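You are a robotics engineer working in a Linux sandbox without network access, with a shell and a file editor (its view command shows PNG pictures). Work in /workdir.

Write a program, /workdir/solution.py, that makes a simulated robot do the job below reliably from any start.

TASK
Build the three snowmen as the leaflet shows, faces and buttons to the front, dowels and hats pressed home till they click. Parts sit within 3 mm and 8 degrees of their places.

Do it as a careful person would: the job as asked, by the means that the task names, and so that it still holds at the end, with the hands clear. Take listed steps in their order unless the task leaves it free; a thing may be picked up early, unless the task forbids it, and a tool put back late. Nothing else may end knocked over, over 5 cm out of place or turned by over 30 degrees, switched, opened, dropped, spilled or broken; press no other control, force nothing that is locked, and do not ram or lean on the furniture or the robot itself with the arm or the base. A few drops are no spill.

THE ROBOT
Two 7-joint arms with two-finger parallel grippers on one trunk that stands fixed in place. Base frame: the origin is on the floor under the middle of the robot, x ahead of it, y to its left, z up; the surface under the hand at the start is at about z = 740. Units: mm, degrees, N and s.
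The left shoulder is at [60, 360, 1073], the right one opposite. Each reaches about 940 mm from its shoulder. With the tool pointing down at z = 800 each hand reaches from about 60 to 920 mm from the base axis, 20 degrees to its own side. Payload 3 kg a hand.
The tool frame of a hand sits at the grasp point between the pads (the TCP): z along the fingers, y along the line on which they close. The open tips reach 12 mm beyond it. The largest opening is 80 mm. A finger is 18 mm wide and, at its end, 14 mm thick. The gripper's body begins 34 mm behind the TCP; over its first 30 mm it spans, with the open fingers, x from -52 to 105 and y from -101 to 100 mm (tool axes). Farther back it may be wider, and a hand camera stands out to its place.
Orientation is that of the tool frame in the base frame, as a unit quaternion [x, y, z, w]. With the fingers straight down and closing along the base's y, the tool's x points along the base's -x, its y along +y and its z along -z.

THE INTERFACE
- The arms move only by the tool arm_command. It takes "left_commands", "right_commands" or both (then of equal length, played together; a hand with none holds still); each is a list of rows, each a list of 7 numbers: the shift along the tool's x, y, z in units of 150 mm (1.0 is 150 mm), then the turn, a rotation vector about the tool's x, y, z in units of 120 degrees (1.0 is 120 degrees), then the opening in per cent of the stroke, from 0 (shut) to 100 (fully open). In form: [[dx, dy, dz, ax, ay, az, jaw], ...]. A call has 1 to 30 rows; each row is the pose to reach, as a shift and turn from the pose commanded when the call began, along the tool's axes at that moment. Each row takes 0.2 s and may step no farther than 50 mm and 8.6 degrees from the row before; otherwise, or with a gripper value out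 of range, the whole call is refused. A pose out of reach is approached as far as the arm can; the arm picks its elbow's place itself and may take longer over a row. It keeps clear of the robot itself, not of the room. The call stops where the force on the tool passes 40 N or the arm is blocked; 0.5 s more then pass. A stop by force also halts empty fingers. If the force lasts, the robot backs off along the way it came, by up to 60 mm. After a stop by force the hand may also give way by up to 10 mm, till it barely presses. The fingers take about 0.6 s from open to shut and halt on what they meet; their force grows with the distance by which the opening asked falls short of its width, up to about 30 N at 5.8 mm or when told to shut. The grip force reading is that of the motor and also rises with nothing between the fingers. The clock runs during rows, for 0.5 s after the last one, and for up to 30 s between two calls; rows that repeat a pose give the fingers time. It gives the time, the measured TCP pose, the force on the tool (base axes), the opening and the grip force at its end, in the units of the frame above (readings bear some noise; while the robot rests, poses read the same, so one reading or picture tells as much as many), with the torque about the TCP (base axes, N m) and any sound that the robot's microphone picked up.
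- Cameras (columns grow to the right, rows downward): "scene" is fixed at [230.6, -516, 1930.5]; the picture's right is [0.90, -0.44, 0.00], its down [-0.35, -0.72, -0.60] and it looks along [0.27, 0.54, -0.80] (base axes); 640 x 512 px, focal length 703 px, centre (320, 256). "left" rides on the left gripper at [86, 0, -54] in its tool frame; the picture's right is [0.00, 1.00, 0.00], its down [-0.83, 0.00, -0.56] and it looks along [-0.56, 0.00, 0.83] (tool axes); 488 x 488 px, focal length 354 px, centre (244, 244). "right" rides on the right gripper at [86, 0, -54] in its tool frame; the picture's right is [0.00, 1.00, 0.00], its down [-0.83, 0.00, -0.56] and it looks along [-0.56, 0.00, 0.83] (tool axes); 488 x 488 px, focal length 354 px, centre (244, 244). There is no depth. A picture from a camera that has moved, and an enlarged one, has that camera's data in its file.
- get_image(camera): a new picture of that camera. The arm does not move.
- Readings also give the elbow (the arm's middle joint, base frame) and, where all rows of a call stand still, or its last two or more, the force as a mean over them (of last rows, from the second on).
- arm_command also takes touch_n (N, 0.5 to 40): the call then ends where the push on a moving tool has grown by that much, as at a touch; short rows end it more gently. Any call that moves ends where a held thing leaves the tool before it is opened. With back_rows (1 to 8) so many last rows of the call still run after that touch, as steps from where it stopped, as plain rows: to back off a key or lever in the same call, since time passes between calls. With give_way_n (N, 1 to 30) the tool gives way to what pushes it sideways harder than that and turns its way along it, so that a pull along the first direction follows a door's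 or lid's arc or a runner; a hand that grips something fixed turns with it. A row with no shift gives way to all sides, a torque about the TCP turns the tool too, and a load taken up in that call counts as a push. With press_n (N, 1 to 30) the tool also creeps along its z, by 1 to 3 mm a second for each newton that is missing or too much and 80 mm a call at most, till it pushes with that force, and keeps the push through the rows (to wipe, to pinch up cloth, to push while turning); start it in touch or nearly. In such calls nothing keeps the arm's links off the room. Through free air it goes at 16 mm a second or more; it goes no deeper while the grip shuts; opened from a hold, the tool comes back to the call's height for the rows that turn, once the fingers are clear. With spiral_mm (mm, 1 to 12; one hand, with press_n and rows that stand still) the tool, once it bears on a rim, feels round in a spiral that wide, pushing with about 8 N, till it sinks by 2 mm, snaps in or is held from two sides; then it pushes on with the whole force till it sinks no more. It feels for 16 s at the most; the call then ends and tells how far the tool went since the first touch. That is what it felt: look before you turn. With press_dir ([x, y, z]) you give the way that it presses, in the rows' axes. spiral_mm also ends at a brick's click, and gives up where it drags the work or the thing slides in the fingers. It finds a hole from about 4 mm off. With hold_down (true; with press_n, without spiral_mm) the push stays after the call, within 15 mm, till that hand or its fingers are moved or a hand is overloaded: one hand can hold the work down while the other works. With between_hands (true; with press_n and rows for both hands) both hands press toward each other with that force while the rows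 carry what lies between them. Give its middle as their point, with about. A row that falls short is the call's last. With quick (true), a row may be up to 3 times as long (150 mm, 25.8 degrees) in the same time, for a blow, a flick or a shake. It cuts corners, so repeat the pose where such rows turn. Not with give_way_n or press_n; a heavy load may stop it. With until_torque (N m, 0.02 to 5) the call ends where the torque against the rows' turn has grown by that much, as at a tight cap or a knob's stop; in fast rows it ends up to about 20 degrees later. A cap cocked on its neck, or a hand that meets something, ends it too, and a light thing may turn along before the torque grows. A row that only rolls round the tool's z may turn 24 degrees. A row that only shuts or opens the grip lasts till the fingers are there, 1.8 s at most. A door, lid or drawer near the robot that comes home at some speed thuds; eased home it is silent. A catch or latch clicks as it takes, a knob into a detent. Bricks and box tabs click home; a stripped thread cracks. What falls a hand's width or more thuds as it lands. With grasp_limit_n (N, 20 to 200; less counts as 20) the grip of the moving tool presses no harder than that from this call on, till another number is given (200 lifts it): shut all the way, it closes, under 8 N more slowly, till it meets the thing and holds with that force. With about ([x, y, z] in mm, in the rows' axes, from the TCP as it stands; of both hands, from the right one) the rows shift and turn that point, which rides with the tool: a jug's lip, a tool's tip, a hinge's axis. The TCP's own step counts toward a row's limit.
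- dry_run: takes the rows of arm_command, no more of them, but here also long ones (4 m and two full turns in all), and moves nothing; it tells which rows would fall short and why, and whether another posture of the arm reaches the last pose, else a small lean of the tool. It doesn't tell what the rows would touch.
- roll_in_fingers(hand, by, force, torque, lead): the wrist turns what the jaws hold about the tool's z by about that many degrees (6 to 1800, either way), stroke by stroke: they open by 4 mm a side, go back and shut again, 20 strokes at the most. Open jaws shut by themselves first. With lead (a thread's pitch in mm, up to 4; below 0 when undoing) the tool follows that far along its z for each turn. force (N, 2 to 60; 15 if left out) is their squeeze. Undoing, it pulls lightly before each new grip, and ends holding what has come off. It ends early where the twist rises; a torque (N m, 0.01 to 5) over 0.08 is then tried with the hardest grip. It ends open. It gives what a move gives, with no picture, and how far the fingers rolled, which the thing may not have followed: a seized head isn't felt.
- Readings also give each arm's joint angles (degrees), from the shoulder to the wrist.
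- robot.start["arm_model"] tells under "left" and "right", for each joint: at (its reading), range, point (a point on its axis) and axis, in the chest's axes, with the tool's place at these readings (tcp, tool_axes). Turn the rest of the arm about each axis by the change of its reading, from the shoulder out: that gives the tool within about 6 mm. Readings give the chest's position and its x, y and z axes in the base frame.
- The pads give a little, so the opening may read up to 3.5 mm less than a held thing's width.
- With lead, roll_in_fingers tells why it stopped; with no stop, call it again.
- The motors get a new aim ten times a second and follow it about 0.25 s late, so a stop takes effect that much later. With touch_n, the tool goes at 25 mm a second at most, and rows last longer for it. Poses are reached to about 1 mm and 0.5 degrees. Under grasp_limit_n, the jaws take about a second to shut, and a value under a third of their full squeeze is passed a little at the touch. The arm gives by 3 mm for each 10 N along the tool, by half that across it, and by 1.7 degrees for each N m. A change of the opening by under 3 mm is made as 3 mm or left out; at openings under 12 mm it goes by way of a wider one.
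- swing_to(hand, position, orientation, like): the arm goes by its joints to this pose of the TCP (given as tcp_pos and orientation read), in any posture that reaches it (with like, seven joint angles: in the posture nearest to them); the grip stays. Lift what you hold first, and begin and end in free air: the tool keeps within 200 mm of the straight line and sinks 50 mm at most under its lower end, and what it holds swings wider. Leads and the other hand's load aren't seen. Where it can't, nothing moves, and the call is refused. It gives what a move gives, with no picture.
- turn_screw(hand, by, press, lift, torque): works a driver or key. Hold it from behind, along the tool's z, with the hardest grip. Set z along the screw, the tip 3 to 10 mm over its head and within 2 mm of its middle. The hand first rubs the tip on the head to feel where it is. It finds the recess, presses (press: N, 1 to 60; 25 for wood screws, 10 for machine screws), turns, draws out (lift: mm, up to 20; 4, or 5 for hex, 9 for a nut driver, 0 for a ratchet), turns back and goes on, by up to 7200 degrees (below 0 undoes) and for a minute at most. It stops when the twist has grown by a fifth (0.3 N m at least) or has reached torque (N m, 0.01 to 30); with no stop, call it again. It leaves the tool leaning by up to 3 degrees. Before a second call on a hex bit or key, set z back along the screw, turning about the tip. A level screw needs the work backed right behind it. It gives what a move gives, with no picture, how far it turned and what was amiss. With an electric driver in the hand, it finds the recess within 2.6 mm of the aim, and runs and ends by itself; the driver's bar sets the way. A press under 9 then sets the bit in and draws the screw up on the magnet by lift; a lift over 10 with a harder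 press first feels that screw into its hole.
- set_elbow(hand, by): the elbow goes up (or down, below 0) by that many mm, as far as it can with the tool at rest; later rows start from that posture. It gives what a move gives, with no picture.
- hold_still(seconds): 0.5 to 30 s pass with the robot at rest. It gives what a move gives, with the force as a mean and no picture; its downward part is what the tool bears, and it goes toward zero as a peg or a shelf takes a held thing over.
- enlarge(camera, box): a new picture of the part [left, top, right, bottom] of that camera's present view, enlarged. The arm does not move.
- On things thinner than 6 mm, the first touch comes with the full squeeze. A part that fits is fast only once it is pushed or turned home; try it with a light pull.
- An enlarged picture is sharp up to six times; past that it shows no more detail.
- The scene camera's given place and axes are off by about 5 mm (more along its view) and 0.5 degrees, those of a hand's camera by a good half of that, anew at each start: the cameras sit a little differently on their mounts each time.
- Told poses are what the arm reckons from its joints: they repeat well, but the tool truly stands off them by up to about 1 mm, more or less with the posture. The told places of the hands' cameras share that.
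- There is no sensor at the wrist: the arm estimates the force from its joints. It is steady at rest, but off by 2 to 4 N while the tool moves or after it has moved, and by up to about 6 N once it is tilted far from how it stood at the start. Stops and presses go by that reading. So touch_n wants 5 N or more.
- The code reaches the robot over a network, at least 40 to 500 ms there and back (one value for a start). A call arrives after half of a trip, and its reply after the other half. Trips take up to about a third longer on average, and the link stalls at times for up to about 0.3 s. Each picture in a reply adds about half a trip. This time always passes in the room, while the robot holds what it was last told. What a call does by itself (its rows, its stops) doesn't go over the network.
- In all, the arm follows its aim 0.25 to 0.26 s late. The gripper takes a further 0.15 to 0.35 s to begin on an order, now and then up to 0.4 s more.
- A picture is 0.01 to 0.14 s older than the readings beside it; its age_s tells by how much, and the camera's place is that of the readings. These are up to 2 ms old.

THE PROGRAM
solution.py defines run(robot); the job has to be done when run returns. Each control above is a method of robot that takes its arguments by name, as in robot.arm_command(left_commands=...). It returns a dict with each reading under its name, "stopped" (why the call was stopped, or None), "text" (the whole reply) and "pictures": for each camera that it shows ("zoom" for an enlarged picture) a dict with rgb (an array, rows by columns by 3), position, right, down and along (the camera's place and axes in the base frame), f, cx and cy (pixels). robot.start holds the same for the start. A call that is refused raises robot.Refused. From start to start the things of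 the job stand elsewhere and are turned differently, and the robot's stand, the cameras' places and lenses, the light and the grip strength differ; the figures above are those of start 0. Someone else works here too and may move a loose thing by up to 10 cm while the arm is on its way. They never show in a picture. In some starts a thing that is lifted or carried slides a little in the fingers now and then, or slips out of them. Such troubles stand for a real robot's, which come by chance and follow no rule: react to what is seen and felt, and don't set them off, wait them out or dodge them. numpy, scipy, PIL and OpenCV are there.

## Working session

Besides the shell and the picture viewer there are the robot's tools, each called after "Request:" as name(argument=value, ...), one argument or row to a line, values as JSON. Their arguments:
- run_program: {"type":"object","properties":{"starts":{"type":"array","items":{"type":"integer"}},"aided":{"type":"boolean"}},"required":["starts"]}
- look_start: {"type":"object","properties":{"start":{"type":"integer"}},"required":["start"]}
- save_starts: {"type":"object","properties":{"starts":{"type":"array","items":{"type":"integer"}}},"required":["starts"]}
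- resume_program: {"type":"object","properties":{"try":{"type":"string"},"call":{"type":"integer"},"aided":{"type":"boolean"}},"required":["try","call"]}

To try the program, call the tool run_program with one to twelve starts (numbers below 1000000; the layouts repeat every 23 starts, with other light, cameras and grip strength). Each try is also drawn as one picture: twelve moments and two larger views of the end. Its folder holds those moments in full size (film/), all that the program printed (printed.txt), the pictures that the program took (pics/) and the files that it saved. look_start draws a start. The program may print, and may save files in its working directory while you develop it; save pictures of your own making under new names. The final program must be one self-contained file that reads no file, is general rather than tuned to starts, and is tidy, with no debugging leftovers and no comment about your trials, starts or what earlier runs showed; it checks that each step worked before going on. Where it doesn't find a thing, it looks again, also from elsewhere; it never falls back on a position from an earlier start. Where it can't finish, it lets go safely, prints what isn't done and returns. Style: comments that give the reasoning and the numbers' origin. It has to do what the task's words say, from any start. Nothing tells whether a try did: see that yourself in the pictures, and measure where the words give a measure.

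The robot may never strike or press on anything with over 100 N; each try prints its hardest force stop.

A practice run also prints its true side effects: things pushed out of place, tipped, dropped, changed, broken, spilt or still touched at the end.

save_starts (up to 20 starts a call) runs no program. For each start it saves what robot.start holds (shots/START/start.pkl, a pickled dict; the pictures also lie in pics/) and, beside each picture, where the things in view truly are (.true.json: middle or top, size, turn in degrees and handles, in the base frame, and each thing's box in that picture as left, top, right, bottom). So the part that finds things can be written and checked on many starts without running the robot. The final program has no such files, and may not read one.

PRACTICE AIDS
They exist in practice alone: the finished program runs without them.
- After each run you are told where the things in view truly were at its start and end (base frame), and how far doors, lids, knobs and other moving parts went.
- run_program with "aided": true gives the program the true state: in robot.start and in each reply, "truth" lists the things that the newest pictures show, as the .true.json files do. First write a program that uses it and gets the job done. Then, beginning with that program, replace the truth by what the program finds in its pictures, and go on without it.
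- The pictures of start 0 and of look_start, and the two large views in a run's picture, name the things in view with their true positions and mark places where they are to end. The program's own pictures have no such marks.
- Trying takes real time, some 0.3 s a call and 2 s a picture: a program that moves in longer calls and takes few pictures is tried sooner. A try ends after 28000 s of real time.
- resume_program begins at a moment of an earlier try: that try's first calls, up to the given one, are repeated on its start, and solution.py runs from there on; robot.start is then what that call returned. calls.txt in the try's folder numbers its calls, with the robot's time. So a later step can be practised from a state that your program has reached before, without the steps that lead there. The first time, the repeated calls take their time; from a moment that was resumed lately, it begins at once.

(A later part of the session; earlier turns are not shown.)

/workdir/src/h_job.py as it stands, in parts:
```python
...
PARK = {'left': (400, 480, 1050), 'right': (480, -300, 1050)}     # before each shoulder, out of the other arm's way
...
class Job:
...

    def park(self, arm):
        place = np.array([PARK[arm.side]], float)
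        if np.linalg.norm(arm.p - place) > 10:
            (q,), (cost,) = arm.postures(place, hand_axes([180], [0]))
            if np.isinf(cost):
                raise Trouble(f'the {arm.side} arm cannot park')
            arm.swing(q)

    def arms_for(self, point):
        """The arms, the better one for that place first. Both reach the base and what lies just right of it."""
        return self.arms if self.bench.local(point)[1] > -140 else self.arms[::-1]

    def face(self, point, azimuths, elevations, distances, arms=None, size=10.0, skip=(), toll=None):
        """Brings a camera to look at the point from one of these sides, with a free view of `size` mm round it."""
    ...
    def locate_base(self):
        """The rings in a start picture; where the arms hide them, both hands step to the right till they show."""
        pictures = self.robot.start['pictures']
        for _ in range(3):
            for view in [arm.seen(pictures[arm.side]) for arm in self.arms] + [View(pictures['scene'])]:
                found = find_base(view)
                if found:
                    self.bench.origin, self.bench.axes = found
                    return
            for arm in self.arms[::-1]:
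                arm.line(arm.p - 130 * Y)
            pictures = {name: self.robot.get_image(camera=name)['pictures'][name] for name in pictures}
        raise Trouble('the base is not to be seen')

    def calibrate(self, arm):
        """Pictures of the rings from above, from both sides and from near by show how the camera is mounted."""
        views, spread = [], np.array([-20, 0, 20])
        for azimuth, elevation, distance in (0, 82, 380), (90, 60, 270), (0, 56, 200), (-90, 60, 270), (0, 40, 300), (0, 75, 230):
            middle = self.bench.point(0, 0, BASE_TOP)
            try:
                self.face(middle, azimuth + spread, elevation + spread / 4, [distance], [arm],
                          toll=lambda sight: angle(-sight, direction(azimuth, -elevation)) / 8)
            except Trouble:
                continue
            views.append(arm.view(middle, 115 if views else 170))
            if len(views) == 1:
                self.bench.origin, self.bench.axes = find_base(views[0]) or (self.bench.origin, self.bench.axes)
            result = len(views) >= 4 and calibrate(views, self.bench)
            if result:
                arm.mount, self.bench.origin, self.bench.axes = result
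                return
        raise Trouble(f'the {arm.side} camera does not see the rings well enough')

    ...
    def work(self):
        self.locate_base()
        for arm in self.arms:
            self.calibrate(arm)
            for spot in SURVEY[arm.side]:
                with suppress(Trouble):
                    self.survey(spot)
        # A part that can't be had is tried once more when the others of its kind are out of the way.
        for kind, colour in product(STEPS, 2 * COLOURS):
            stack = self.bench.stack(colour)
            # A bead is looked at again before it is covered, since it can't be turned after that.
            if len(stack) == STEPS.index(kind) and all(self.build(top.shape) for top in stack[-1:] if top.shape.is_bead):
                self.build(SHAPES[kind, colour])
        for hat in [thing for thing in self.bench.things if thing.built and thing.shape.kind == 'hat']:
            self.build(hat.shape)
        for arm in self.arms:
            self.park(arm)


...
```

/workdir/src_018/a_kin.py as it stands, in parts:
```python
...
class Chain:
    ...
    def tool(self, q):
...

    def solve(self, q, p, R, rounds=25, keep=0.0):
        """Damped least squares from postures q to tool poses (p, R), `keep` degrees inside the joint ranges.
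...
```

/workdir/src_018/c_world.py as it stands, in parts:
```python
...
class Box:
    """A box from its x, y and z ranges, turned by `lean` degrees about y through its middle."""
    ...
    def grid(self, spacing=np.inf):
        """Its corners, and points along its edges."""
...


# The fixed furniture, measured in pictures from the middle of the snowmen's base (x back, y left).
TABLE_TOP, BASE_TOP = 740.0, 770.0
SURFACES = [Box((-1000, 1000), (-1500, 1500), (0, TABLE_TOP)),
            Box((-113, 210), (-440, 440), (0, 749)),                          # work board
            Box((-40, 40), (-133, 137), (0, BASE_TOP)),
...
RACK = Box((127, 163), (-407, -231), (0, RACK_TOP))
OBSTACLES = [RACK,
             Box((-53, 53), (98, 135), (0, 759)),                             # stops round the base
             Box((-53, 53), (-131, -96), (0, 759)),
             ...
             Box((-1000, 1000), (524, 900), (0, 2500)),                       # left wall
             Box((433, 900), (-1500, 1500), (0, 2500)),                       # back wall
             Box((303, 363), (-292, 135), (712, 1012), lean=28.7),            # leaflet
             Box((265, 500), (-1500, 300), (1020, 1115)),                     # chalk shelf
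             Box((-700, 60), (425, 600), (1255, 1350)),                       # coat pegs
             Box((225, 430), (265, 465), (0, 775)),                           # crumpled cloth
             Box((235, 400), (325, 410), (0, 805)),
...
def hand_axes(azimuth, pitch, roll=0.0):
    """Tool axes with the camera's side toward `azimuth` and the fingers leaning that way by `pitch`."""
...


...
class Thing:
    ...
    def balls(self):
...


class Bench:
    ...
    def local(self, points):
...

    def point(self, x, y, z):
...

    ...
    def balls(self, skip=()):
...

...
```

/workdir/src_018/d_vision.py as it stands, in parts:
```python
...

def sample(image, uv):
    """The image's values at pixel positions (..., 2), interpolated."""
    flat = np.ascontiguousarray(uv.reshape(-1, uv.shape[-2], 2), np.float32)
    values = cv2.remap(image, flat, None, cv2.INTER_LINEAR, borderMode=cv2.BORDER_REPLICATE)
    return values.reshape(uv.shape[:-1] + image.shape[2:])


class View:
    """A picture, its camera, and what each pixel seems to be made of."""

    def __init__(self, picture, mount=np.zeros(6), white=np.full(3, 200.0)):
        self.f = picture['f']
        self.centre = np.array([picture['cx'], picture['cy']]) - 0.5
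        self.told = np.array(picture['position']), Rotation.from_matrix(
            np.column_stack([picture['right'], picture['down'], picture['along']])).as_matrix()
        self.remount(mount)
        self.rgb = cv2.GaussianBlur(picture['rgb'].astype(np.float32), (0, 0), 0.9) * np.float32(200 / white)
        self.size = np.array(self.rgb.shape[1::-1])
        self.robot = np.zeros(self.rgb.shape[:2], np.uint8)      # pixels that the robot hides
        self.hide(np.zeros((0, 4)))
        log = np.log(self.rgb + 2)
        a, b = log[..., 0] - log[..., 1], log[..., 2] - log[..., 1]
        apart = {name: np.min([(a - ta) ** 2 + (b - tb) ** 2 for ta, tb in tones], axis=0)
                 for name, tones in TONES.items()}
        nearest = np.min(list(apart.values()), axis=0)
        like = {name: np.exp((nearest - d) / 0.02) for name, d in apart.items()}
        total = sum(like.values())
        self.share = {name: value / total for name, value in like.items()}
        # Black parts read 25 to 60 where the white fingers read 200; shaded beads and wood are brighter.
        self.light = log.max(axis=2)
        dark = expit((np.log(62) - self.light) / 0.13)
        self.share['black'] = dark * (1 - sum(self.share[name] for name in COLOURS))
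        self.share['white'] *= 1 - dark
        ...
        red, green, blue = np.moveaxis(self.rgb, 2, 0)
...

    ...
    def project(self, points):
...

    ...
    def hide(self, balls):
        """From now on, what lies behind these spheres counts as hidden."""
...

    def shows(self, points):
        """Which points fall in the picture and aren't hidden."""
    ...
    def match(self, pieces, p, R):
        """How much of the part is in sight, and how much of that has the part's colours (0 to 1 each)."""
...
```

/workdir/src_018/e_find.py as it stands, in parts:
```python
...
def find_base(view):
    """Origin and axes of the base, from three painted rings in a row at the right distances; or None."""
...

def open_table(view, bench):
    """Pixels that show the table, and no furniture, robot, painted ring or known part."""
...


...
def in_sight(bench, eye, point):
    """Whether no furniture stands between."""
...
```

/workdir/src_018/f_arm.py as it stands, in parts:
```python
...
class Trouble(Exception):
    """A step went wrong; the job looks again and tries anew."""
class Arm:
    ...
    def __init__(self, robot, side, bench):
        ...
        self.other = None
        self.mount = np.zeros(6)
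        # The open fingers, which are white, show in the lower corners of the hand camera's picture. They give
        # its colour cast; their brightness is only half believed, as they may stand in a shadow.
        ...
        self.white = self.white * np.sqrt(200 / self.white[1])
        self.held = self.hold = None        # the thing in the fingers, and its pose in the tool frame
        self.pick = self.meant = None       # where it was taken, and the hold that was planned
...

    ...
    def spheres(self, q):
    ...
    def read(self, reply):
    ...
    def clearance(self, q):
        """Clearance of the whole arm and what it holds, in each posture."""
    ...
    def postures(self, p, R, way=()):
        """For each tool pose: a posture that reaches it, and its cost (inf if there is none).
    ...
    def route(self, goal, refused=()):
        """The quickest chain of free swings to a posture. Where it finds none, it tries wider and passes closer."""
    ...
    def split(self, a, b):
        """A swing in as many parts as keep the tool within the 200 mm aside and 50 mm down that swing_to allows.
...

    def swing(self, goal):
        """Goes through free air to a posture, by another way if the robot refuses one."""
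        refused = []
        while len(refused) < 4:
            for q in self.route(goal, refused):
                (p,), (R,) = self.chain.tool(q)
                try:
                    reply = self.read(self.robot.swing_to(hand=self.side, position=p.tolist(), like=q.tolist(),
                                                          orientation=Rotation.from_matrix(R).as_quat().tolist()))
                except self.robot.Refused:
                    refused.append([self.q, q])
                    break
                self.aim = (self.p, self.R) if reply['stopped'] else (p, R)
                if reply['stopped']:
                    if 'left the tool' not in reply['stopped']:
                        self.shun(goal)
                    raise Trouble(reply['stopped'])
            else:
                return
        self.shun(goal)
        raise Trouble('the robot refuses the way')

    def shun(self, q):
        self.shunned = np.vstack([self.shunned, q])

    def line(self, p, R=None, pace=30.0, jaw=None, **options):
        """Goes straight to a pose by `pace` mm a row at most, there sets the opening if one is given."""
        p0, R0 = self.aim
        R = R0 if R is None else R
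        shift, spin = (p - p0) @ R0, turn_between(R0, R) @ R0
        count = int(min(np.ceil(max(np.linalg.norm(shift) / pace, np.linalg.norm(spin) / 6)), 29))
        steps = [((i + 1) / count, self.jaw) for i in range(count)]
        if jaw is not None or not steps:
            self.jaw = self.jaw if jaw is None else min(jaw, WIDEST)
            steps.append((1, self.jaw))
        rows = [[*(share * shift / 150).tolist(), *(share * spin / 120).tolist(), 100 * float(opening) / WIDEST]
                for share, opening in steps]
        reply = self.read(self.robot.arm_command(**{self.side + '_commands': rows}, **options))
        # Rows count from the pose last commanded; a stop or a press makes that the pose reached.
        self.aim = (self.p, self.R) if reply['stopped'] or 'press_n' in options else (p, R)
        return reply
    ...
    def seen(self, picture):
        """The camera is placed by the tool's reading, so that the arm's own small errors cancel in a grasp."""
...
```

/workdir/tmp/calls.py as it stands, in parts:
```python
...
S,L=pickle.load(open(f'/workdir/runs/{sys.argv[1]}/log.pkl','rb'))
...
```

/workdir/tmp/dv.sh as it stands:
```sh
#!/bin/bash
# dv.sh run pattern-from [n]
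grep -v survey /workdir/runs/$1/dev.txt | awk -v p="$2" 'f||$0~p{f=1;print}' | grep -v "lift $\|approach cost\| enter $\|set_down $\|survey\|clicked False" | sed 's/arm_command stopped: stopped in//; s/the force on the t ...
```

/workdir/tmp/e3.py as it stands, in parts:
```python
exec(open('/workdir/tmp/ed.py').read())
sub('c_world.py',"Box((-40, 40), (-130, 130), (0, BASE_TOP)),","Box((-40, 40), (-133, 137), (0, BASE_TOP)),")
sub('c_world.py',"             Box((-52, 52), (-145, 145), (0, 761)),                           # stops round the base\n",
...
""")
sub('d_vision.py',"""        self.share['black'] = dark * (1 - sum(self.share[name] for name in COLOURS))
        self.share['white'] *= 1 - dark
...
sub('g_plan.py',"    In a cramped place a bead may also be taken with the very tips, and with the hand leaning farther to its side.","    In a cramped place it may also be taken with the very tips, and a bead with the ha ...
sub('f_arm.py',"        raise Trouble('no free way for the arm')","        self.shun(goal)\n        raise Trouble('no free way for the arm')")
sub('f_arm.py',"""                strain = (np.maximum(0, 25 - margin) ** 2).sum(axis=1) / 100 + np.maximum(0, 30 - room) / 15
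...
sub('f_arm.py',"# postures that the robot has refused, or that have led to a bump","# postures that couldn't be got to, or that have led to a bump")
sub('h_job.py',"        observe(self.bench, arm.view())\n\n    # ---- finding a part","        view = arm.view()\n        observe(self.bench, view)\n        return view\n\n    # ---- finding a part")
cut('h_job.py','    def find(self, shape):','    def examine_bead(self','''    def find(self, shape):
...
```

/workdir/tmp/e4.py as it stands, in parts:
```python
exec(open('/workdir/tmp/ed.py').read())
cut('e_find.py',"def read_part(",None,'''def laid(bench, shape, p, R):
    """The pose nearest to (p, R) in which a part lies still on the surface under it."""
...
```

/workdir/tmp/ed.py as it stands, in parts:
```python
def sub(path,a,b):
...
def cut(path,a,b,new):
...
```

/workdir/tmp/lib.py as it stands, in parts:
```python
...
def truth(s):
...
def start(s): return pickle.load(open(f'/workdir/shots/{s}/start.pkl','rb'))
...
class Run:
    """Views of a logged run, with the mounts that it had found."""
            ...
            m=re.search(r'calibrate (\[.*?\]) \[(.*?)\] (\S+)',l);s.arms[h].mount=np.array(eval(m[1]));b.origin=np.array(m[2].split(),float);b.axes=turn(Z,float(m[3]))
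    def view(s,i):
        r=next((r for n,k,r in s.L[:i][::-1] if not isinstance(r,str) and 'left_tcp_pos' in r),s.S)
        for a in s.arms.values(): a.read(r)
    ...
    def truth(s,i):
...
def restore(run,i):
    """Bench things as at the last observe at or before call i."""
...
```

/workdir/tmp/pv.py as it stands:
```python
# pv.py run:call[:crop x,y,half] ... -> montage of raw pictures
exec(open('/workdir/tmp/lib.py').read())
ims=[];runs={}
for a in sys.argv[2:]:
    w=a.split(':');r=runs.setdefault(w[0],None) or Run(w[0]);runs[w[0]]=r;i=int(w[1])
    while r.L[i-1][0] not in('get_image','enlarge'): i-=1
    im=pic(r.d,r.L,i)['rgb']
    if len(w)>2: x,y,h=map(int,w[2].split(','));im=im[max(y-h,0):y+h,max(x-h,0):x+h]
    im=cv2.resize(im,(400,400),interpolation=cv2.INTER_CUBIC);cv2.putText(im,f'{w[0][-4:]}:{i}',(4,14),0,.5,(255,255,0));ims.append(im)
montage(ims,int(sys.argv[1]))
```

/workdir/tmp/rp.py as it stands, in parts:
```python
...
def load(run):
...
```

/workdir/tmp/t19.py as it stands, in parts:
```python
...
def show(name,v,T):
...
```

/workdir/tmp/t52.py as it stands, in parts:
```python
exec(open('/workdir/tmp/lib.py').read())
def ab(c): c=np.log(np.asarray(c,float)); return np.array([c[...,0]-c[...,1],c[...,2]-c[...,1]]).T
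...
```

```bash
cd /workdir; cat > tmp/e1.py <<'E'
exec(open('/workdir/tmp/ed.py').read())
sub('c_world.py',"""             Box((433, 900), (-1500, 1500), (0, 2500)),                       # back wall
""","""             Box((433, 900), (-1500, 1500), (0, 2500)),                       # back wall
             Box((-358, 40), (-815, -757), (0, 2100)),                        # open door
             Box((40, 433), (-830, -770), (0, 2100)),
             Box((-325, -180), (-872, -696), (960, 1080)),                    # its levers
""")
sub('c_world.py',"TABLE_TOP, BASE_TOP = 740.0, 770.0","TABLE_TOP, BOARD_TOP, BASE_TOP = 740.0, 749.0, 770.0")
sub('c_world.py',"Box((-113, 210), (-440, 440), (0, 749)),                          # work board","Box((-113, 210), (-440, 440), (0, BOARD_TOP)),")
cut('f_arm.py',"        self.mount = np.zeros(6)\n","        self.held = self.hold = None","""        self.mount, self.white = np.zeros(6), NEUTRAL       # the camera's errors, till it is calibrated
""")
sub('d_vision.py',"""def sample(image, uv):""","""NEUTRAL = np.full(3, 200.0)         # a white part in full light
BOARD_TINT = (1.21, 1.0, 0.70)      # the work board's colour beside that of a white part


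def sample(image, uv):""")
sub('d_vision.py',"""              ], 
}
""".replace("              ], \n",""),"""}
""") if 0 else None
sub('d_vision.py',"mount=np.zeros(6), white=np.full(3, 200.0)):","mount=np.zeros(6), white=NEUTRAL):")
sub('d_vision.py',"np.float32(200 / white)","np.float32(NEUTRAL / white)")
sub('e_find.py',"""def open_table(view, bench):""",'''def white_in(views, bench):
    """How a camera sees white in this light. The board round the base tells, as it is lit like the parts."""
    x, y = grid((-95, -80, -65, 65, 80, 95), np.arange(-150, 150, 6))
    points = bench.origin + np.column_stack([x, y, BOARD_TOP + 0 * x]) @ bench.axes.T
    board = np.median(np.vstack([sample(view.rgb, view.project(points))[view.shows(points)] for view in views]), axis=0)
    return NEUTRAL * board / board[1] / BOARD_TINT


def open_table(view, bench):''')
sub('h_job.py',"""                arm.mount, self.bench.origin, self.bench.axes = result
""","""                arm.mount, self.bench.origin, self.bench.axes = result
                arm.white = white_in(views, self.bench)
""")
E
python3 tmp/e1.py; sed -n 1,22p src/d_vision.py
python3 - <<'E'
s=open('/workdir/tmp/lib.py').read()
s=s.replace("""    def view(s,i):
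""","""        for h,a in s.arms.items():
            rgb=s.S['pictures'][h]['rgb'];w=np.median(np.hstack([rgb[405:425,2:12],rgb[405:425,476:486]]).reshape(-1,3),axis=0);a.old_white=w*np.sqrt(200/w[1])
            calls=[i for i,(n,k,x) in enumerate(s.L,1) if n in('get_image','enlarge') and k['camera']==h][:4]
            if calls: a.white=white_in([s.view(i) for i in calls],b)
    def view(s,i):
""")
open('/workdir/tmp/lib.py','w').write(s)
E
cat > tmp/t53.py <<'E'
# colour match at true places, old white against new
exec(open('/workdir/tmp/lib.py').read())
from collections import defaultdict
res=defaultdict(list)
for d in sorted(glob.glob('/workdir/runs/01[58]*')):
    run=d.split('/')[-1]
    if '79' in run: continue
    r=Run(run);b=r.bench;per=defaultdict(list)
    snap=pickle.load(open(r.d+'/snap.pkl','rb'))
    for i in list(snap)[::2]:
        if r.L[i-1][0]!='get_image': continue
        restore(r,i);v=r.view(i);a=r.arm;w=a.white;a.white=a.old_white;u=r.view(i);a.white=w
        for t in b.things:
            if not t.named: continue
            for x in(u,v): x.hide(b.balls([t]))
            sh,al=v.match(t.shape.pieces,t.p,t.R)
            if sh>.9 and in_sight(b,v.eye,t.p):
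                ol=u.match(t.shape.pieces,t.p,t.R)[1]
                if max(al,ol)>.4: per[a.side,'bead' if t.shape.is_bead else t.shape.name if t.shape.kind!='hat' else 'hat'].append((ol,al))
    for k,x in per.items(): res[k].append((*np.mean(x,0),int(run[-2:])))
for k,x in sorted(res.items()):
    x=np.array(x);print(k,len(x),'mean',x[:,:2].mean(0),'worst old',x[x[:,0].argmin()],'worst new',x[x[:,1].argmin()])
E
time python3 tmp/t53.py
```

```text
# ---------------------------------------------------------------- pictures

# Tones as (log red/green, log blue/green), which shade changes little; lit and shaded samples of each.
TONES = {
    'white': [(0.04, -0.06), (0.09, -0.16), (-0.07, -0.06)],
    'wood': [(0.18, -0.36), (0.25, -0.50), (0.33, -0.66), (0.37, -0.43), (0.47, -0.55), (0.30, -0.30)],
    'mat': [(-0.41, -0.22), (-0.48, -0.02), (-0.27, -0.16)],
    'red': [(0.55, -0.04), (0.75, -0.05), (0.95, -0.15), (0.72, -0.22)],
    'green': [(-0.28, -0.43), (-0.22, -0.65), (-0.40, -0.55), (-0.17, -0.36)],
    'blue': [(-0.30, 0.35), (-0.16, 0.20), (-0.45, 0.50)],
    'orange': [(0.60, -0.72), (0.75, -0.70), (0.72, -0.95)],
}


NEUTRAL = np.full(3, 200.0)         # a white part in full light
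BOARD_TINT = (1.21, 1.0, 0.70)      # the work board's colour beside that of a white part


def sample(image, uv):
    """The image's values at pixel positions (..., 2), interpolated."""
('left', 'bead') 23 mean [0.89 0.88] worst old [ 0.84  0.84 31.  ] worst new [ 0.87  0.84 24.  ]
('left', 'blue dowel') 6 mean [0.68 0.72] worst old [ 0.48  0.56 40.  ] worst new [ 0.48  0.56 40.  ]
('left', 'blue scarf') 20 mean [0.81 0.83] worst old [ 0.66  0.71 40.  ] worst new [ 0.66  0.71 40.  ]
('left', 'green dowel') 9 mean [0.66 0.64] worst old [ 0.47  0.45 40.  ] worst new [ 0.47  0.45 40.  ]
('left', 'green scarf') 19 mean [0.86 0.85] worst old [ 0.82  0.8  38.  ] worst new [ 0.82  0.79 36.  ]
('left', 'hat') 14 mean [0.84 0.85] worst old [ 0.61  0.62 38.  ] worst new [ 0.61  0.62 38.  ]
('left', 'red dowel') 4 mean [0.77 0.77] worst old [ 0.55  0.55 44.  ] worst new [ 0.55  0.55 44.  ]
('left', 'red scarf') 14 mean [0.88 0.88] worst old [ 0.56  0.56 40.  ] worst new [ 0.56  0.56 40.  ]
('right', 'blue dowel') 5 mean [0.67 0.66] worst old [ 0.5  0.5 39. ] worst new [ 0.5  0.5 39. ]
('right', 'blue scarf') 2 mean [0.68 0.34] worst old [ 0.65  0.68 30.  ] worst new [ 0.72  0.01 72.  ]
('right', 'green dowel') 20 mean [0.79 0.8 ] worst old [ 0.6   0.59 75.  ] worst new [ 0.6   0.59 75.  ]
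('right', 'green scarf') 19 mean [0.79 0.82] worst old [ 0.15  0.84 72.  ] worst new [ 0.69  0.71 31.  ]
('right', 'hat') 23 mean [0.82 0.83] worst old [ 0.38  0.78 72.  ] worst new [ 0.81  0.72 75.  ]
('right', 'red scarf') 12 mean [0.89 0.89] worst old [ 0.85  0.86 30.  ] worst new [ 0.85  0.86 30.  ]
real	1m7.502s
user	1m6.369s
sys	0m0.736s
```

```bash
cd /workdir; cat > tmp/e1.py <<'E'
exec(open('/workdir/tmp/ed.py').read())
sub('d_vision.py',"}\n\n\nNEUTRAL","}\nNEUTRAL")
E
python3 tmp/e1.py; cat > tmp/t54.py <<'E'
# base found in the start pictures? first swings free?
exec(open('/workdir/tmp/lib.py').read())
class Fake:
    class Refused(Exception): pass
    def __init__(s,S): s.start=S
for f in sorted(glob.glob('/workdir/shots/*/start.pkl')):
    s=int(f.split('/')[-2])
    if len(sys.argv)>1 and str(s) not in sys.argv[1:]: continue
    S=start(s);T=truth(s);j=Job(Fake(S))
    found=[find_base(v) for v in [a.seen(S['pictures'][a.side]) for a in j.arms]+[View(S['pictures']['scene'])]]
    o=np.array(T['red scarf ring']['centre'])-(145,0,760) if 'red scarf ring' in T else None
    errs=[None if x is None else (x[0]-o).round()[:2].tolist() if o is not None else 1 for x in found]
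    first=next((x for x in found if x),None)
    if first is None or o is not None and np.linalg.norm(first[0]-o)>14: print(s,'BASE',errs,S['right_tcp_pos'],S['left_tcp_pos']);continue
    j.bench.origin,j.bench.axes=first
    if S['right_tcp_pos'][1]<-250:
        a=j.arms[1];(q,),(c,)=a.postures(np.array([PARK['right']],float),hand_axes([180],[0]));t0=time.time()
        try:
            way=a.route(q);print(s,'room',a.clearance(a.q[None]),errs,[a.chain.tool(x)[0][0].round().tolist() for x in way],[round(a.clearance(np.linspace(x,y,30)).min()) for x,y in zip([a.q]+way,way)],round(time.time()-t0,1))
        except Trouble as e: print(s,e,a.clearance(a.q[None]),time.time()-t0)
E
time python3 tmp/t54.py
```

```text
0 BASE [None, None, None] [478.8, -78.5, 1025.0] [497.0, 454.8, 1016.0]
1002 room [-9.19] [None, None, [-1.0, 9.0]] [[480.0, -300.0, 1050.0]] [-9] 0.0
1007 BASE [None, None, None] [481.1, -65.3, 1029.2] [477.7, 439.4, 1084.8]
1014 BASE [None, None, [-11.0, -13.0]] [538.3, -16.9, 1035.6] [488.9, 491.1, 1021.8]
1015 BASE [None, None, [-8.0, -25.0]] [657.3, -196.6, 1047.1] [565.5, 331.2, 1001.0]
1021 room [-8.21] [[1.0, -2.0], None, [13.0, -10.0]] [[428.0, -350.0, 1246.0], [480.0, -300.0, 1050.0]] [-12, 45] 0.0
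1023 BASE [None, None, [17.0, 4.0]] [662.6, -133.0, 1005.1] [478.2, 330.7, 1050.9]
1026 BASE [None, None, None] [579.4, -38.3, 1058.5] [555.8, 388.3, 1009.9]
1029 BASE [None, None, [-2.0, 18.0]] [568.9, -98.2, 1017.6] [489.0, 367.7, 1065.8]
1031 BASE [None, None, [0.0, -24.0]] [333.0, -501.4, 1077.7] [476.7, 362.8, 1026.6]
1039 BASE [None, None, None] [480.1, -71.0, 1014.2] [497.6, 398.2, 1050.3]
1047 BASE [None, None, [-14.0, -8.0]] [329.7, -508.1, 1062.3] [481.2, 380.2, 1022.0]
1050 BASE [None, None, None] [655.3, -4.2, 1007.4] [405.7, 355.8, 1021.0]
1052 room [-7.22] [[-3.0, 1.0], None, [1.0, -5.0]] [[480.0, -300.0, 1050.0]] [-7] 0.0
1056 BASE [None, None, [-12.0, -8.0]] [628.5, -126.4, 1024.3] [398.0, 387.4, 1019.6]
1063 BASE [None, None, None] [480.5, -66.5, 1019.9] [483.2, 489.3, 1079.9]
1064 BASE [None, None, None] [632.2, -13.2, 1075.4] [506.5, 405.9, 1010.5]
1069 BASE [None, None, [-15.0, -4.0]] [478.6, -76.6, 1060.1] [471.0, 360.2, 1005.7]
1071 room [-9.47] [[-5.0, 1.0], None, [14.0, 1.0]] [[480.0, -300.0, 1050.0]] [-9] 0.0
1084 BASE [None, None, None] [586.3, -122.8, 1081.7] [541.0, 394.5, 1040.2]
1085 BASE [None, None, None] [479.3, -75.2, 1020.9] [561.5, 366.0, 995.0]
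1091 BASE [None, None, None] [638.8, -125.2, 1002.6] [547.9, 365.0, 1032.5]
1092 BASE [None, None, None] [609.3, -148.4, 1064.0] [497.7, 377.3, 1051.7]
1094 room [-0.11] [[4.0, 0.0], None, [13.0, 1.0]] [[418.0, -401.0, 1284.0], [480.0, -300.0, 1050.0]] [-4, 45] 0.1
1095 BASE [None, None, None] [588.3, -31.1, 1014.5] [491.5, 406.5, 1000.4]
1096 BASE [None, None, None] [478.8, -80.8, 1060.1] [509.3, 427.4, 1002.1]
1098 BASE [None, None, [-11.0, -27.0]] [508.0, -112.1, 1083.9] [538.3, 415.5, 995.9]
11 BASE [None, None, None] [607.5, -108.2, 1057.1] [495.8, 333.1, 994.0]
1103 BASE [None, None, None] [481.7, -57.4, 1024.5] [480.4, 458.6, 1084.0]
1105 BASE [None, None, None] [620.7, -23.3, 1055.3] [532.0, 410.0, 1084.5]
1108 BASE [None, None, None] [549.8, -130.0, 1086.4] [528.3, 434.1, 1086.2]
1110 BASE [None, None, None] [537.6, 0.9, 1069.5] [408.8, 410.2, 995.9]
1115 BASE [None, None, None] [479.8, -72.4, 1045.4] [472.4, 338.0, 1071.4]
1116 BASE [None, None, None] [578.9, -136.9, 1051.0] [424.7, 380.9, 1004.3]
1120 BASE [None, None, [15.0, 9.0]] [525.9, -49.0, 1000.8] [382.7, 344.5, 1009.2]
1123 BASE [None, None, [-22.0, -3.0]] [511.0, -111.2, 1099.2] [503.0, 374.4, 1042.5]
1129 BASE [None, None, None] [601.4, -0.1, 1016.9] [453.5, 397.2, 1076.6]
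1131 BASE [None, None, None] [681.1, -24.8, 1020.7] [413.0, 370.4, 1024.5]
1134 BASE [None, None, None] [633.5, 14.2, 1069.7] [533.6, 422.3, 1016.9]
21 BASE [None, None, None] [479.4, -75.6, 1039.9] [530.7, 348.6, 1088.7]
7 BASE [None, [-4.0, -13.0], [-1.0, 0.0]] [409.7, -29.9, 1089.4] [518.5, 464.8, 1086.6]
73 room [-3.64] [[-5.0, 4.0], None, [9.0, -10.0]] [[480.0, -300.0, 1050.0]] [-4] 0.0
79 no free way for the arm [27.43] 0.7374353408813477
real	0m19.428s
user	0m17.749s
sys	0m2.319s
```

```bash
cd /workdir; cat > tmp/e1.py <<'E'
exec(open('/workdir/tmp/ed.py').read())
cut('f_arm.py',"    def swing(self, goal):","    def shun(self, q):",'''    def swing(self, goal):
        """Goes through free air to a posture, by another way if the robot refuses one."""
        refused = []
        while len(refused) < 4:
            for q in self.route(goal, refused):
                before = self.q
                try:
                    stopped = self.swing_straight(q)
                except self.robot.Refused:
                    refused.append([before, q])
                    break
                if stopped and 'left the tool' not in stopped:
                    # It has met something unknown, and backs off the way it came.
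                    self.shun(goal)
                    with suppress(self.robot.Refused):
                        self.swing_straight(before)
                if stopped:
                    raise Trouble(stopped)
            else:
                return
        self.shun(goal)
        raise Trouble('the robot refuses the way')

    def swing_straight(self, q):
        """Returns why the move was stopped, if it was."""
        (p,), (R,) = self.chain.tool(q)
        reply = self.read(self.robot.swing_to(hand=self.side, position=p.tolist(), like=q.tolist(),
                                              orientation=Rotation.from_matrix(R).as_quat().tolist()))
        self.aim = (self.p, self.R) if reply['stopped'] else (p, R)
        return reply['stopped']

    def hang_at(self, place):
        """Brings the hand to a place, its fingers down and its camera toward the trunk."""
        if np.linalg.norm(self.p - place) > 10:
            (q,), (cost,) = self.postures(np.array([place], float), hand_axes([180], [0]))
            if np.isinf(cost):
                raise Trouble(f'the {self.side} arm cannot get out of the way')
            self.swing(q)

''')
cut('h_job.py',"    def park(self, arm):","    def arms_for",'''    def park(self, arm):
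        arm.hang_at(PARK[arm.side])

    def leave_door(self, arm):
        """A hand that starts behind the open door comes round its edge; one just before it steps straight away."""
        apart = (self.bench.local(arm.p) - DOOR.middle)[1]
        if apart < 0:
            for aside in -90, 40:
                arm.hang_at(self.bench.point(DOOR.middle[0] - DOOR.half[0] - 150, DOOR.middle[1] + aside, 1150))
        elif apart < 220:
            arm.line(arm.p + (60, 100, 0))

''')
sub('c_world.py',"""             Box((-358, 40), (-815, -757), (0, 2100)),                        # open door
             Box((40, 433), (-830, -770), (0, 2100)),
             Box((-325, -180), (-872, -696), (960, 1080)),                    # its levers
""","""             Box((-325, -180), (-872, -696), (960, 1080)),                    # the door's levers
""")
sub('c_world.py',"OBSTACLES = [RACK,\n","DOOR = Box((-358, 433), (-828, -757), (0, 2100))      # it stands open along the table's right end\nOBSTACLES = [RACK, DOOR,\n")
sub('h_job.py','''        """The rings in a start picture; where the arms hide them, both hands step to the right till they show."""''',
'''        """The rings in a start picture. Where they don't show, the hands step to the right, but not as far as the door."""''')
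sub('h_job.py',"""            for arm in self.arms[::-1]:
                arm.line(arm.p - 130 * Y)
""","""            for arm in self.arms[::-1]:
                if arm.p[1] > -270:
                    arm.line(arm.p - 130 * Y)
""")
sub('h_job.py',"""        self.locate_base()
""","""        self.locate_base()
        self.leave_door(self.arms[1])
""")
E
python3 tmp/e1.py; cat > tmp/t55.py <<'E'
exec(open('/workdir/tmp/lib.py').read())
class Fake:
    class Refused(Exception): pass
    def __init__(s,S): s.start=S
S=start(79)
for o in [(650,176),(600,126),(600,226),(650,126),(650,226)]:
  for shift in (0,1):
    j=Job(Fake(S));a=j.arms[1];j.bench.origin=np.array([*o,0.])
    if shift: 
        q=a.chain.solve(a.q,a.p+(o[0]-650-60,o[1]-176-40,-80),a.R[None])[0][0];a.q=q;(a.p,),(a.R,)=a.chain.tool(q)
    print(o,'start room',a.clearance(a.q[None]),end=' ')
    if a.clearance(a.q[None])<0: print();continue
    def sw(q):
        room=a.clearance(np.linspace(a.q,q,40)).min();a.q=q;(a.p,),(a.R,)=a.chain.tool(q);print(a.p.round(),round(room),'elbow',a.spheres(q)[0,3:5,:3].mean(0).round(),end='; ')
    a.swing_straight=sw
    try: j.leave_door(a);j.park(a);print('ok')
    except Trouble as e: print(e)
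E
python3 tmp/t55.py
```

```text
(650, 176) start room [19.93] [ 313. -810. 1132.] 20 elbow [ -85. -568. 1279.]; [ 142. -706. 1150.] 43 elbow [-207. -396. 1258.]; [ 142. -576. 1150.] 45 elbow [-215. -285. 1233.]; [ 282. -392. 1330.] 24 elbow [-182. -391. 1291.]; [ 480. -300. 1050.] 45 elbow [  31. -367. 1398.]; ok
(650, 176) start room [45.] [ 288. -815. 1110.] 45 elbow [-109. -549. 1280.]; [ 142. -706. 1150.] 45 elbow [-198. -381. 1273.]; [ 142. -576. 1150.] 45 elbow [-215. -285. 1233.]; [ 282. -392. 1330.] 24 elbow [-182. -391. 1291.]; [ 480. -300. 1050.] 45 elbow [  31. -367. 1398.]; ok
(600, 126) start room [-44.37] 
(600, 126) start room [45.] [ 230. -868. 1112.] 45 elbow [-116. -538. 1283.]; [  92. -756. 1150.] 45 elbow [-185. -372. 1289.]; [  92. -626. 1150.] 45 elbow [-214. -283. 1233.]; [ 198. -524. 1254.] 45 elbow [-226. -293. 1215.]; [ 480. -300. 1050.] 26 elbow [  31. -367. 1398.]; ok
(600, 226) start room [28.84] [ 285. -793. 1126.] 29 elbow [-113. -567. 1258.]; [  92. -657. 1150.] 45 elbow [-237. -348. 1209.]; [  92. -527. 1150.] 40 elbow [-168. -163. 1199.]; [ 230. -360. 1224.] 10 elbow [-169. -207. 1249.]; [ 480. -300. 1050.] 30 elbow [  31. -367. 1398.]; ok
(600, 226) start room [45.] [ 245. -759. 1104.] 45 elbow [-153. -504. 1275.]; [  92. -656. 1150.] 45 elbow [-228. -331. 1224.]; [  92. -527. 1150.] 40 elbow [-168. -163. 1199.]; [ 230. -360. 1224.] 10 elbow [-169. -207. 1249.]; [ 480. -300. 1050.] 30 elbow [  31. -367. 1398.]; ok
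(650, 126) start room [5.62] [ 313. -836. 1135.] 6 elbow [ -71. -567. 1289.]; [ 142. -756. 1150.] 25 elbow [-186. -417. 1280.]; [ 142. -627. 1150.] 45 elbow [-222. -342. 1238.]; [ 288. -400. 1325.] 29 elbow [-174. -398. 1298.]; [ 480. -300. 1050.] 45 elbow [  31. -367. 1398.]; ok
(650, 126) start room [45.] [ 279. -872. 1120.] 45 elbow [ -90. -563. 1280.]; [ 142. -756. 1150.] 45 elbow [-174. -401. 1298.]; [ 142. -627. 1150.] 45 elbow [-191. -294. 1271.]; [ 236. -508. 1234.] 45 elbow [-212. -292. 1242.]; [ 480. -300. 1050.] 45 elbow [  30. -360. 1398.]; ok
(650, 226) start room [45.] [ 315. -782. 1133.] 45 elbow [ -96. -570. 1269.]; [ 142. -656. 1150.] 45 elbow [-224. -378. 1233.]; [ 142. -526. 1150.] 45 elbow [-204. -231. 1217.]; [ 264. -383. 1338.] 30 elbow [-194. -385. 1277.]; [ 480. -300. 1050.] 32 elbow [  31. -367. 1398.]; ok
(650, 226) start room [45.] [ 295. -758. 1105.] 45 elbow [-124. -536. 1278.]; [ 142. -656. 1150.] 45 elbow [-219. -366. 1244.]; [ 142. -526. 1150.] 45 elbow [-186. -207. 1225.]; [ 271. -382. 1336.] 23 elbow [-191. -381. 1282.]; [ 480. -300. 1050.] 31 elbow [  31. -367. 1398.]; ok
```

```bash
cd /workdir; grep -h lean_of runs/018_start71/dev.txt | cut -c1-170; echo; tmp/dv.sh 018_start70 "build green hat" 24; echo; tmp/dv.sh 018_start74 "grasp green dowel" 42
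```

```text
[502-506] t815 lean_of red hat [598.9 260.1 917.6] tilt 0.0 yaw 30.3 | T [598.0, 261.0, 913.0] 0 178.0 lean 2.0
[517-521] t840 lean_of red hat [599.7 261.3 917.6] tilt 0.0 yaw 100.8 | T [599.0, 262.0, 913.0] 0 178.0 lean 0.6
[547-551] t892 lean_of green hat [599.5 171.4 898.1] tilt 0.0 yaw -104.8 | T [599.0, 172.0, 894.0] 0 -43.0 lean 0.8
[579-584] t948 lean_of blue hat [601.3  89.2 880.5] tilt 0.0 yaw -90.1 lean 1.2
[584-593] t961 lean_of red hat [599.7 261.7 917.6] tilt 0.0 yaw 100.8 | T [600.0, 262.0, 913.0] 0 178.0 lean 0.6
[593-597] t965 lean_of green hat [599.8 171.9 898.1] tilt 0.0 yaw -104.8 | T [600.0, 172.0, 894.0] 0 -43.0 lean 0.6
[597-601] t968 lean_of blue hat [601.6  88.5 880.4] tilt 0.0 yaw -90.1 lean 1.3

[699-744] t1101 build green hat True
[744-747] t1104 inspect blue head~ [649.1 88.2 853.2] tilt 0.0 yaw 90.0 | T [645.0, 89.0, 854.0] 0 -90.0 high 0.0 it sits 0.0 mm high and 180 degrees turned
[747-749] t1106 examine blue head [648.9 89.2 853.9] tilt 0.0 yaw -90.5 | T [645.0, 89.0, 854.0] 0 -90.0
[749-755] t1118 grasp blue head left on_its_seat cost 5 [164, 24, 0] hold [-0. 0. 2.3] w 25.7/27.0
[758-760] t1124 release blue head [649.3 88.7 852.9] tilt 0.1 yaw -89.9 | T [645.0, 89.0, 854.0] 0 -90.0
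[757-760] t1124 settle 
[760-763] t1128 inspect blue head [649.1 88.2 853.2] tilt 0.0 yaw -90.0 | T [645.0, 89.0, 854.0] 0 -90.0 high 0.0 None
[744-763] t1128 build blue head True
[763-771] t1140 examine blue hat [ 664.8 -109.4 764.2] tilt 0.0 yaw 90.0 | T [665.0, -109.0, 759.0] 0 -90.0 removed
[771-776] t1151 grasp blue hat right on_its_seat cost 3 [110, 0, 0] hold [0.1 0. 6.1] w 18.5/19.4
[779-779] t1154 gauge_hold hold [1.1 0.1 5.7] axis [-0.058, -0.006, -0.998] w 18.5 tool [120, 0, 0]
[778-779] t1154 sight_guide [650.6 89.2 875. ] [0.011, 0.008, 1.0]
 call 783 row 11 (right hand): ['heard: snap']
[784-786] t1169 release blue hat [649.4 88.1 880.6] tilt 0.1 yaw 29.7 | T [650.0, 87.0, 876.0] 0 -83.0
[781-786] t1169 settle 
[786-790] t1172 lean_of blue hat [648.8 88. 880.5] tilt 0.0 yaw 29.7 | T [650.0, 87.0, 876.0] 0 -83.0 lean 0.4
[763-790] t1172 build blue hat True
[790-797] t1181 lean_of red hat [648.9 261.3 917.6] tilt 0.0 yaw 95.5 | T [649.0, 262.0, 913.0] 1 -44.0 lean 0.2
[790-797] t1181 build red hat True
[797-801] t1184 lean_of green hat [648.8 171.4 898.1] tilt 0.0 yaw 104.9 | T [649.0, 172.0, 894.0] 1 -37.0 lean 0.4
[797-801] t1184 build green hat True
[801-805] t1188 lean_of blue hat [649.1 86.9 880.5] tilt 0.0 yaw 29.7 | T [650.0, 87.0, 876.0] 0 -83.0 lean 1.2
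[801-805] t1188 build blue hat True

[59-64] t109 grasp green dowel right on_its_seat cost 1 [134, 0, 0] hold [-0.8 0. 3.7] w 7.6/8.0
 call 65 row 2 (right hand): the held thing left the tool; []
[64-65] t110 lift TROUBLE it did not come up with the hand
[66-68] t116 release green dowel [ 795.5 -204.8 929.1] tilt 0.3 yaw 43.8 | T [798.0, -202.0, 822.0] 3 -91.0
[68-72] t123 inspect green dowel [649.6 171.3 876. ] tilt 0.0 yaw -89.8 | T [798.0, -202.0, 822.0] 3 -91.0 high 0.0 it is not on its snowman
[77-77] t131 examine green dowel [ 799.5 -200.1 874. ] tilt 2.8 yaw 90.0 | T [798.0, -202.0, 822.0] 3 -91.0
[77-83] t145 grasp green dowel right on_its_seat cost 2 [84, 16, -1] hold [0. 0. 3.5] w 7.6/8.0
[87-87] t149 gauge_hold hold [ 0.4 -0. 1.7] axis [0.416, 0.002, -0.909] w 7.6 tool [120, 18, 0]
[89-89] t151 gauge_hold hold [ 0.4 -0.1 1.7] axis [0.324, 0.003, -0.946] w 7.6 tool [121, 25, 0]
[86-89] t151 sight_guide [650.4 170.5 770. ] [0.0, 0.0, 1.0]
 call 91 row 9 (right hand): []
 call 92 row 4 (right hand): []
[95-95] t160 gauge_hold hold [-0.3 0.2 1.6] axis [0.455, 0.004, -0.89] w 7.6 tool [120, 19, 0]
[97-97] t162 gauge_hold hold [-0.3 0.1 1.6] axis [0.335, 0.001, -0.942] w 7.6 tool [121, 27, 0]
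[94-97] t162 sight_guide [650. 171.3 770. ] [0.0, 0.0, 1.0]
 call 99 row 8 (right hand): []
 call 100 row 4 (right hand): []
[103-103] t170 gauge_hold hold [ 1.1 -0.3 0.5] axis [0.491, -0.0, -0.871] w 7.6 tool [121, 20, 0]
[105-105] t172 gauge_hold hold [ 1.1 -0.3 0.5] axis [0.353, -0.003, -0.936] w 7.6 tool [121, 29, 0]
[102-105] t172 sight_guide [650.5 170.7 770. ] [0.0, 0.0, 1.0]
 call 107 row 9 (right hand): []
 call 108 row 4 (right hand): []
[84-109] t180 enter TROUBLE it does not go in
[110-110] t182 approach TROUBLE it cannot be put there as it is held
[110-110] t182 set_down TROUBLE it cannot be put there as it is held
[114-116] t196 release green dowel [ 799.3 -199.1 876.9] tilt 5.3 yaw -5.8 | T [797.0, -201.0, 822.0] 3 -91.0
[116-119] t199 examine green dowel [ 799. -198.3 876.9] tilt 6.0 yaw -5.8 | T [797.0, -201.0, 822.0] 3 -91.0
[119-124] t210 grasp green dowel right on_its_seat cost 2 [92, 6, -2] hold [0. 0. 3.3] w 7.3/8.0
[128-128] t214 gauge_hold hold [-0.2 -0.1 3.1] axis [0.218, 0.012, -0.976] w 7.3 tool [135, 12, 0]
[130-130] t216 gauge_hold hold [-0.2 -0.1 3.1] axis [0.161, 0.003, -0.987] w 7.3 tool [135, 13, 1]
[127-130] t216 sight_guide [650.4 170.9 770. ] [0.0, 0.0, 1.0]
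 call 134 arm_command stopped: ['heard: snap']
[135-137] t231 release green dowel [650.1 171.7 865.6] tilt 0.2 yaw 45.2 | T [651.0, 171.0, 823.0] 0 -49.0
[132-137] t231 settle 
[56-137] t231 build green dowel True
[137-137] t231 examine blue dowel [794.6 -84.3 857.1] tilt 0.9 yaw 90.0 | T [795.0, -84.0, 814.0] 0 -90.0
[137-142] t242 grasp blue dowel right on_its_seat cost 1 [130, 11, 0] hold [0.1 0. 3.3] w 7.3/8.0
[145-145] t245 gauge_hold hold [ 0.1 -0.3 3.3] axis [0.178, 0.003, -0.984] w 7.3 tool [165, 12, 0]
[147-147] t246 gauge_hold hold [ 0.1 -0.3 3.3] axis [0.177, 0.003, -0.984] w 7.3 tool [165, 10, 0]
[144-147] t246 sight_guide [650.6 87.6 770. ] [0.0, 0.0, 1.0]
 call 151 row 14 (right hand): ['heard: snap']
[152-154] t260 release blue dowel [649.7 87.8 853.1] tilt 0.2 yaw 75.2 | T [648.0, 88.0, 815.0] 2 -55.0
```

```bash
cd /workdir; python3 tmp/calls.py 018_start74 86 93 | cut -c1-150; python3 - <<'E'
exec(open('/workdir/tmp/lib.py').read())
r=Run('018_start74')
for i in (77,80,87,89,95,97,103,105,128,130):
    for t in r.L[i-1][2].get('truth') or []:
        if 'green tipped' in t['name']:
            v=r.view(i);print(i,t,r.arm.p,r.arm.R[:,2])
E
python3 tmp/pv.py 4 018_start74:87 018_start74:89 018_start74:95 018_start74:97 018_start74:103 018_start74:105 018_start74:128 018_start74:130
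```

```text
86 swing_to r t 149.1   p [650.7, 170.2, 934.4] F [-0.5, -2.6, 0.3] w 7.6 sq 23.3 ['head pan, tilt: [11.6, 39.0]']
87 get_image 
88 arm_command r t 151.0 (2, [-9.8, 0.0, 30.4, -0.0, 6.6, -0.2, 0.0])  p [650.1, 170.1, 902.8] F [-1.9, -1.9, -1.4] w 7.6 sq 23.4 ["right joints allow
89 enlarge [198, 229, 288, 319]
90 arm_command r t 152.8 (1, [-0.6, 0.4, -0.9, -0.0, -5.7, -0.1, 0.0])  p [651.2, 169.4, 903.2] F [-2.0, -2.8, -0.5] w 7.6 sq 23.3 ["right joints allo
91 arm_command r t 155.7 (9, [-5.3, -0.0, 15.5, 0.0, 0.0, 0.0, 0.0]) 7 p [651.7, 169.3, 893.3] F [-1.0, -1.2, -0.2] w 7.6 sq 23.3 ["right joints allow
92 arm_command r t 157.4 (4, [-1.5, -0.4, 6.7, 0.1, -0.2, -0.1, 0.0]) 7 p [650.5, 170.6, 893.3] F [-1.0, -1.8, -0.3] w 7.6 sq 23.0 ["right joints allo
93 arm_command r t 158.7 (2, [11.7, -0.0, -37.4, -0.1, 0.2, -0.1, 0.0])  p [651.4, 169.0, 931.8] F [-0.8, -1.8, 0.3] w 7.6 sq 23.0 ["right joints allo
77 {'name': 'green tipped dowel', 'centre': [798.0, -202.0, 822.0], 'size': [8.0, 8.0, 137.0], 'yaw': -91.0, 'tilt': 3, 'foot_top_z': [753.0, 890.0]} [ 795.7 -229.4  979.1] [-0.    0.5  -0.86]
80 {'name': 'green tipped dowel', 'centre': [798.0, -202.0, 822.0], 'size': [8.0, 8.0, 137.0], 'yaw': -91.0, 'tilt': 3, 'foot_top_z': [753.0, 890.0]} [ 799.4 -200.6  931.8] [ 0.    0.27 -0.96]
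87 {'name': 'green tipped dowel', 'centre': [649.0, 172.0, 879.0], 'size': [8.0, 8.0, 137.0], 'yaw': -55.0, 'tilt': 0, 'foot_top_z': [810.0, 948.0]} [650.7 170.2 934.4] [-0.16  0.27 -0.95]
89 {'name': 'green tipped dowel', 'centre': [646.0, 178.0, 847.0], 'size': [8.0, 8.0, 137.0], 'yaw': -55.0, 'tilt': 7, 'foot_top_z': [779.0, 916.0]} [650.1 170.1 902.8] [-0.21  0.36 -0.91]
95 {'name': 'green tipped dowel', 'centre': [649.0, 173.0, 877.0], 'size': [8.0, 8.0, 137.0], 'yaw': -55.0, 'tilt': 1, 'foot_top_z': [808.0, 946.0]} [650.4 170.2 932.7] [-0.16  0.28 -0.95]
97 {'name': 'green tipped dowel', 'centre': [644.0, 180.0, 848.0], 'size': [8.0, 8.0, 137.0], 'yaw': -55.0, 'tilt': 9, 'foot_top_z': [779.0, 916.0]} [649.2 171.4 902.4] [-0.23  0.4  -0.89]
103 {'name': 'green tipped dowel', 'centre': [648.0, 174.0, 877.0], 'size': [8.0, 8.0, 137.0], 'yaw': -55.0, 'tilt': 2, 'foot_top_z': [808.0, 946.0]} [649.6 171.  933. ] [-0.17  0.29 -0.94]
105 {'name': 'green tipped dowel', 'centre': [644.0, 182.0, 847.0], 'size': [8.0, 8.0, 137.0], 'yaw': -54.0, 'tilt': 12, 'foot_top_z': [779.0, 915.0]} [650.  170.4 901.3] [-0.25  0.42 -0.87]
128 {'name': 'green tipped dowel', 'centre': [648.0, 172.0, 876.0], 'size': [8.0, 8.0, 137.0], 'yaw': -48.0, 'tilt': 3, 'foot_top_z': [807.0, 944.0]} [649.5 171.3 934. ] [-0.15  0.15 -0.98]
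130 {'name': 'green tipped dowel', 'centre': [649.0, 173.0, 846.0], 'size': [8.0, 8.0, 137.0], 'yaw': -48.0, 'tilt': 4, 'foot_top_z': [778.0, 915.0]} [650.4 170.8 904.9] [-0.14  0.16 -0.98]
```

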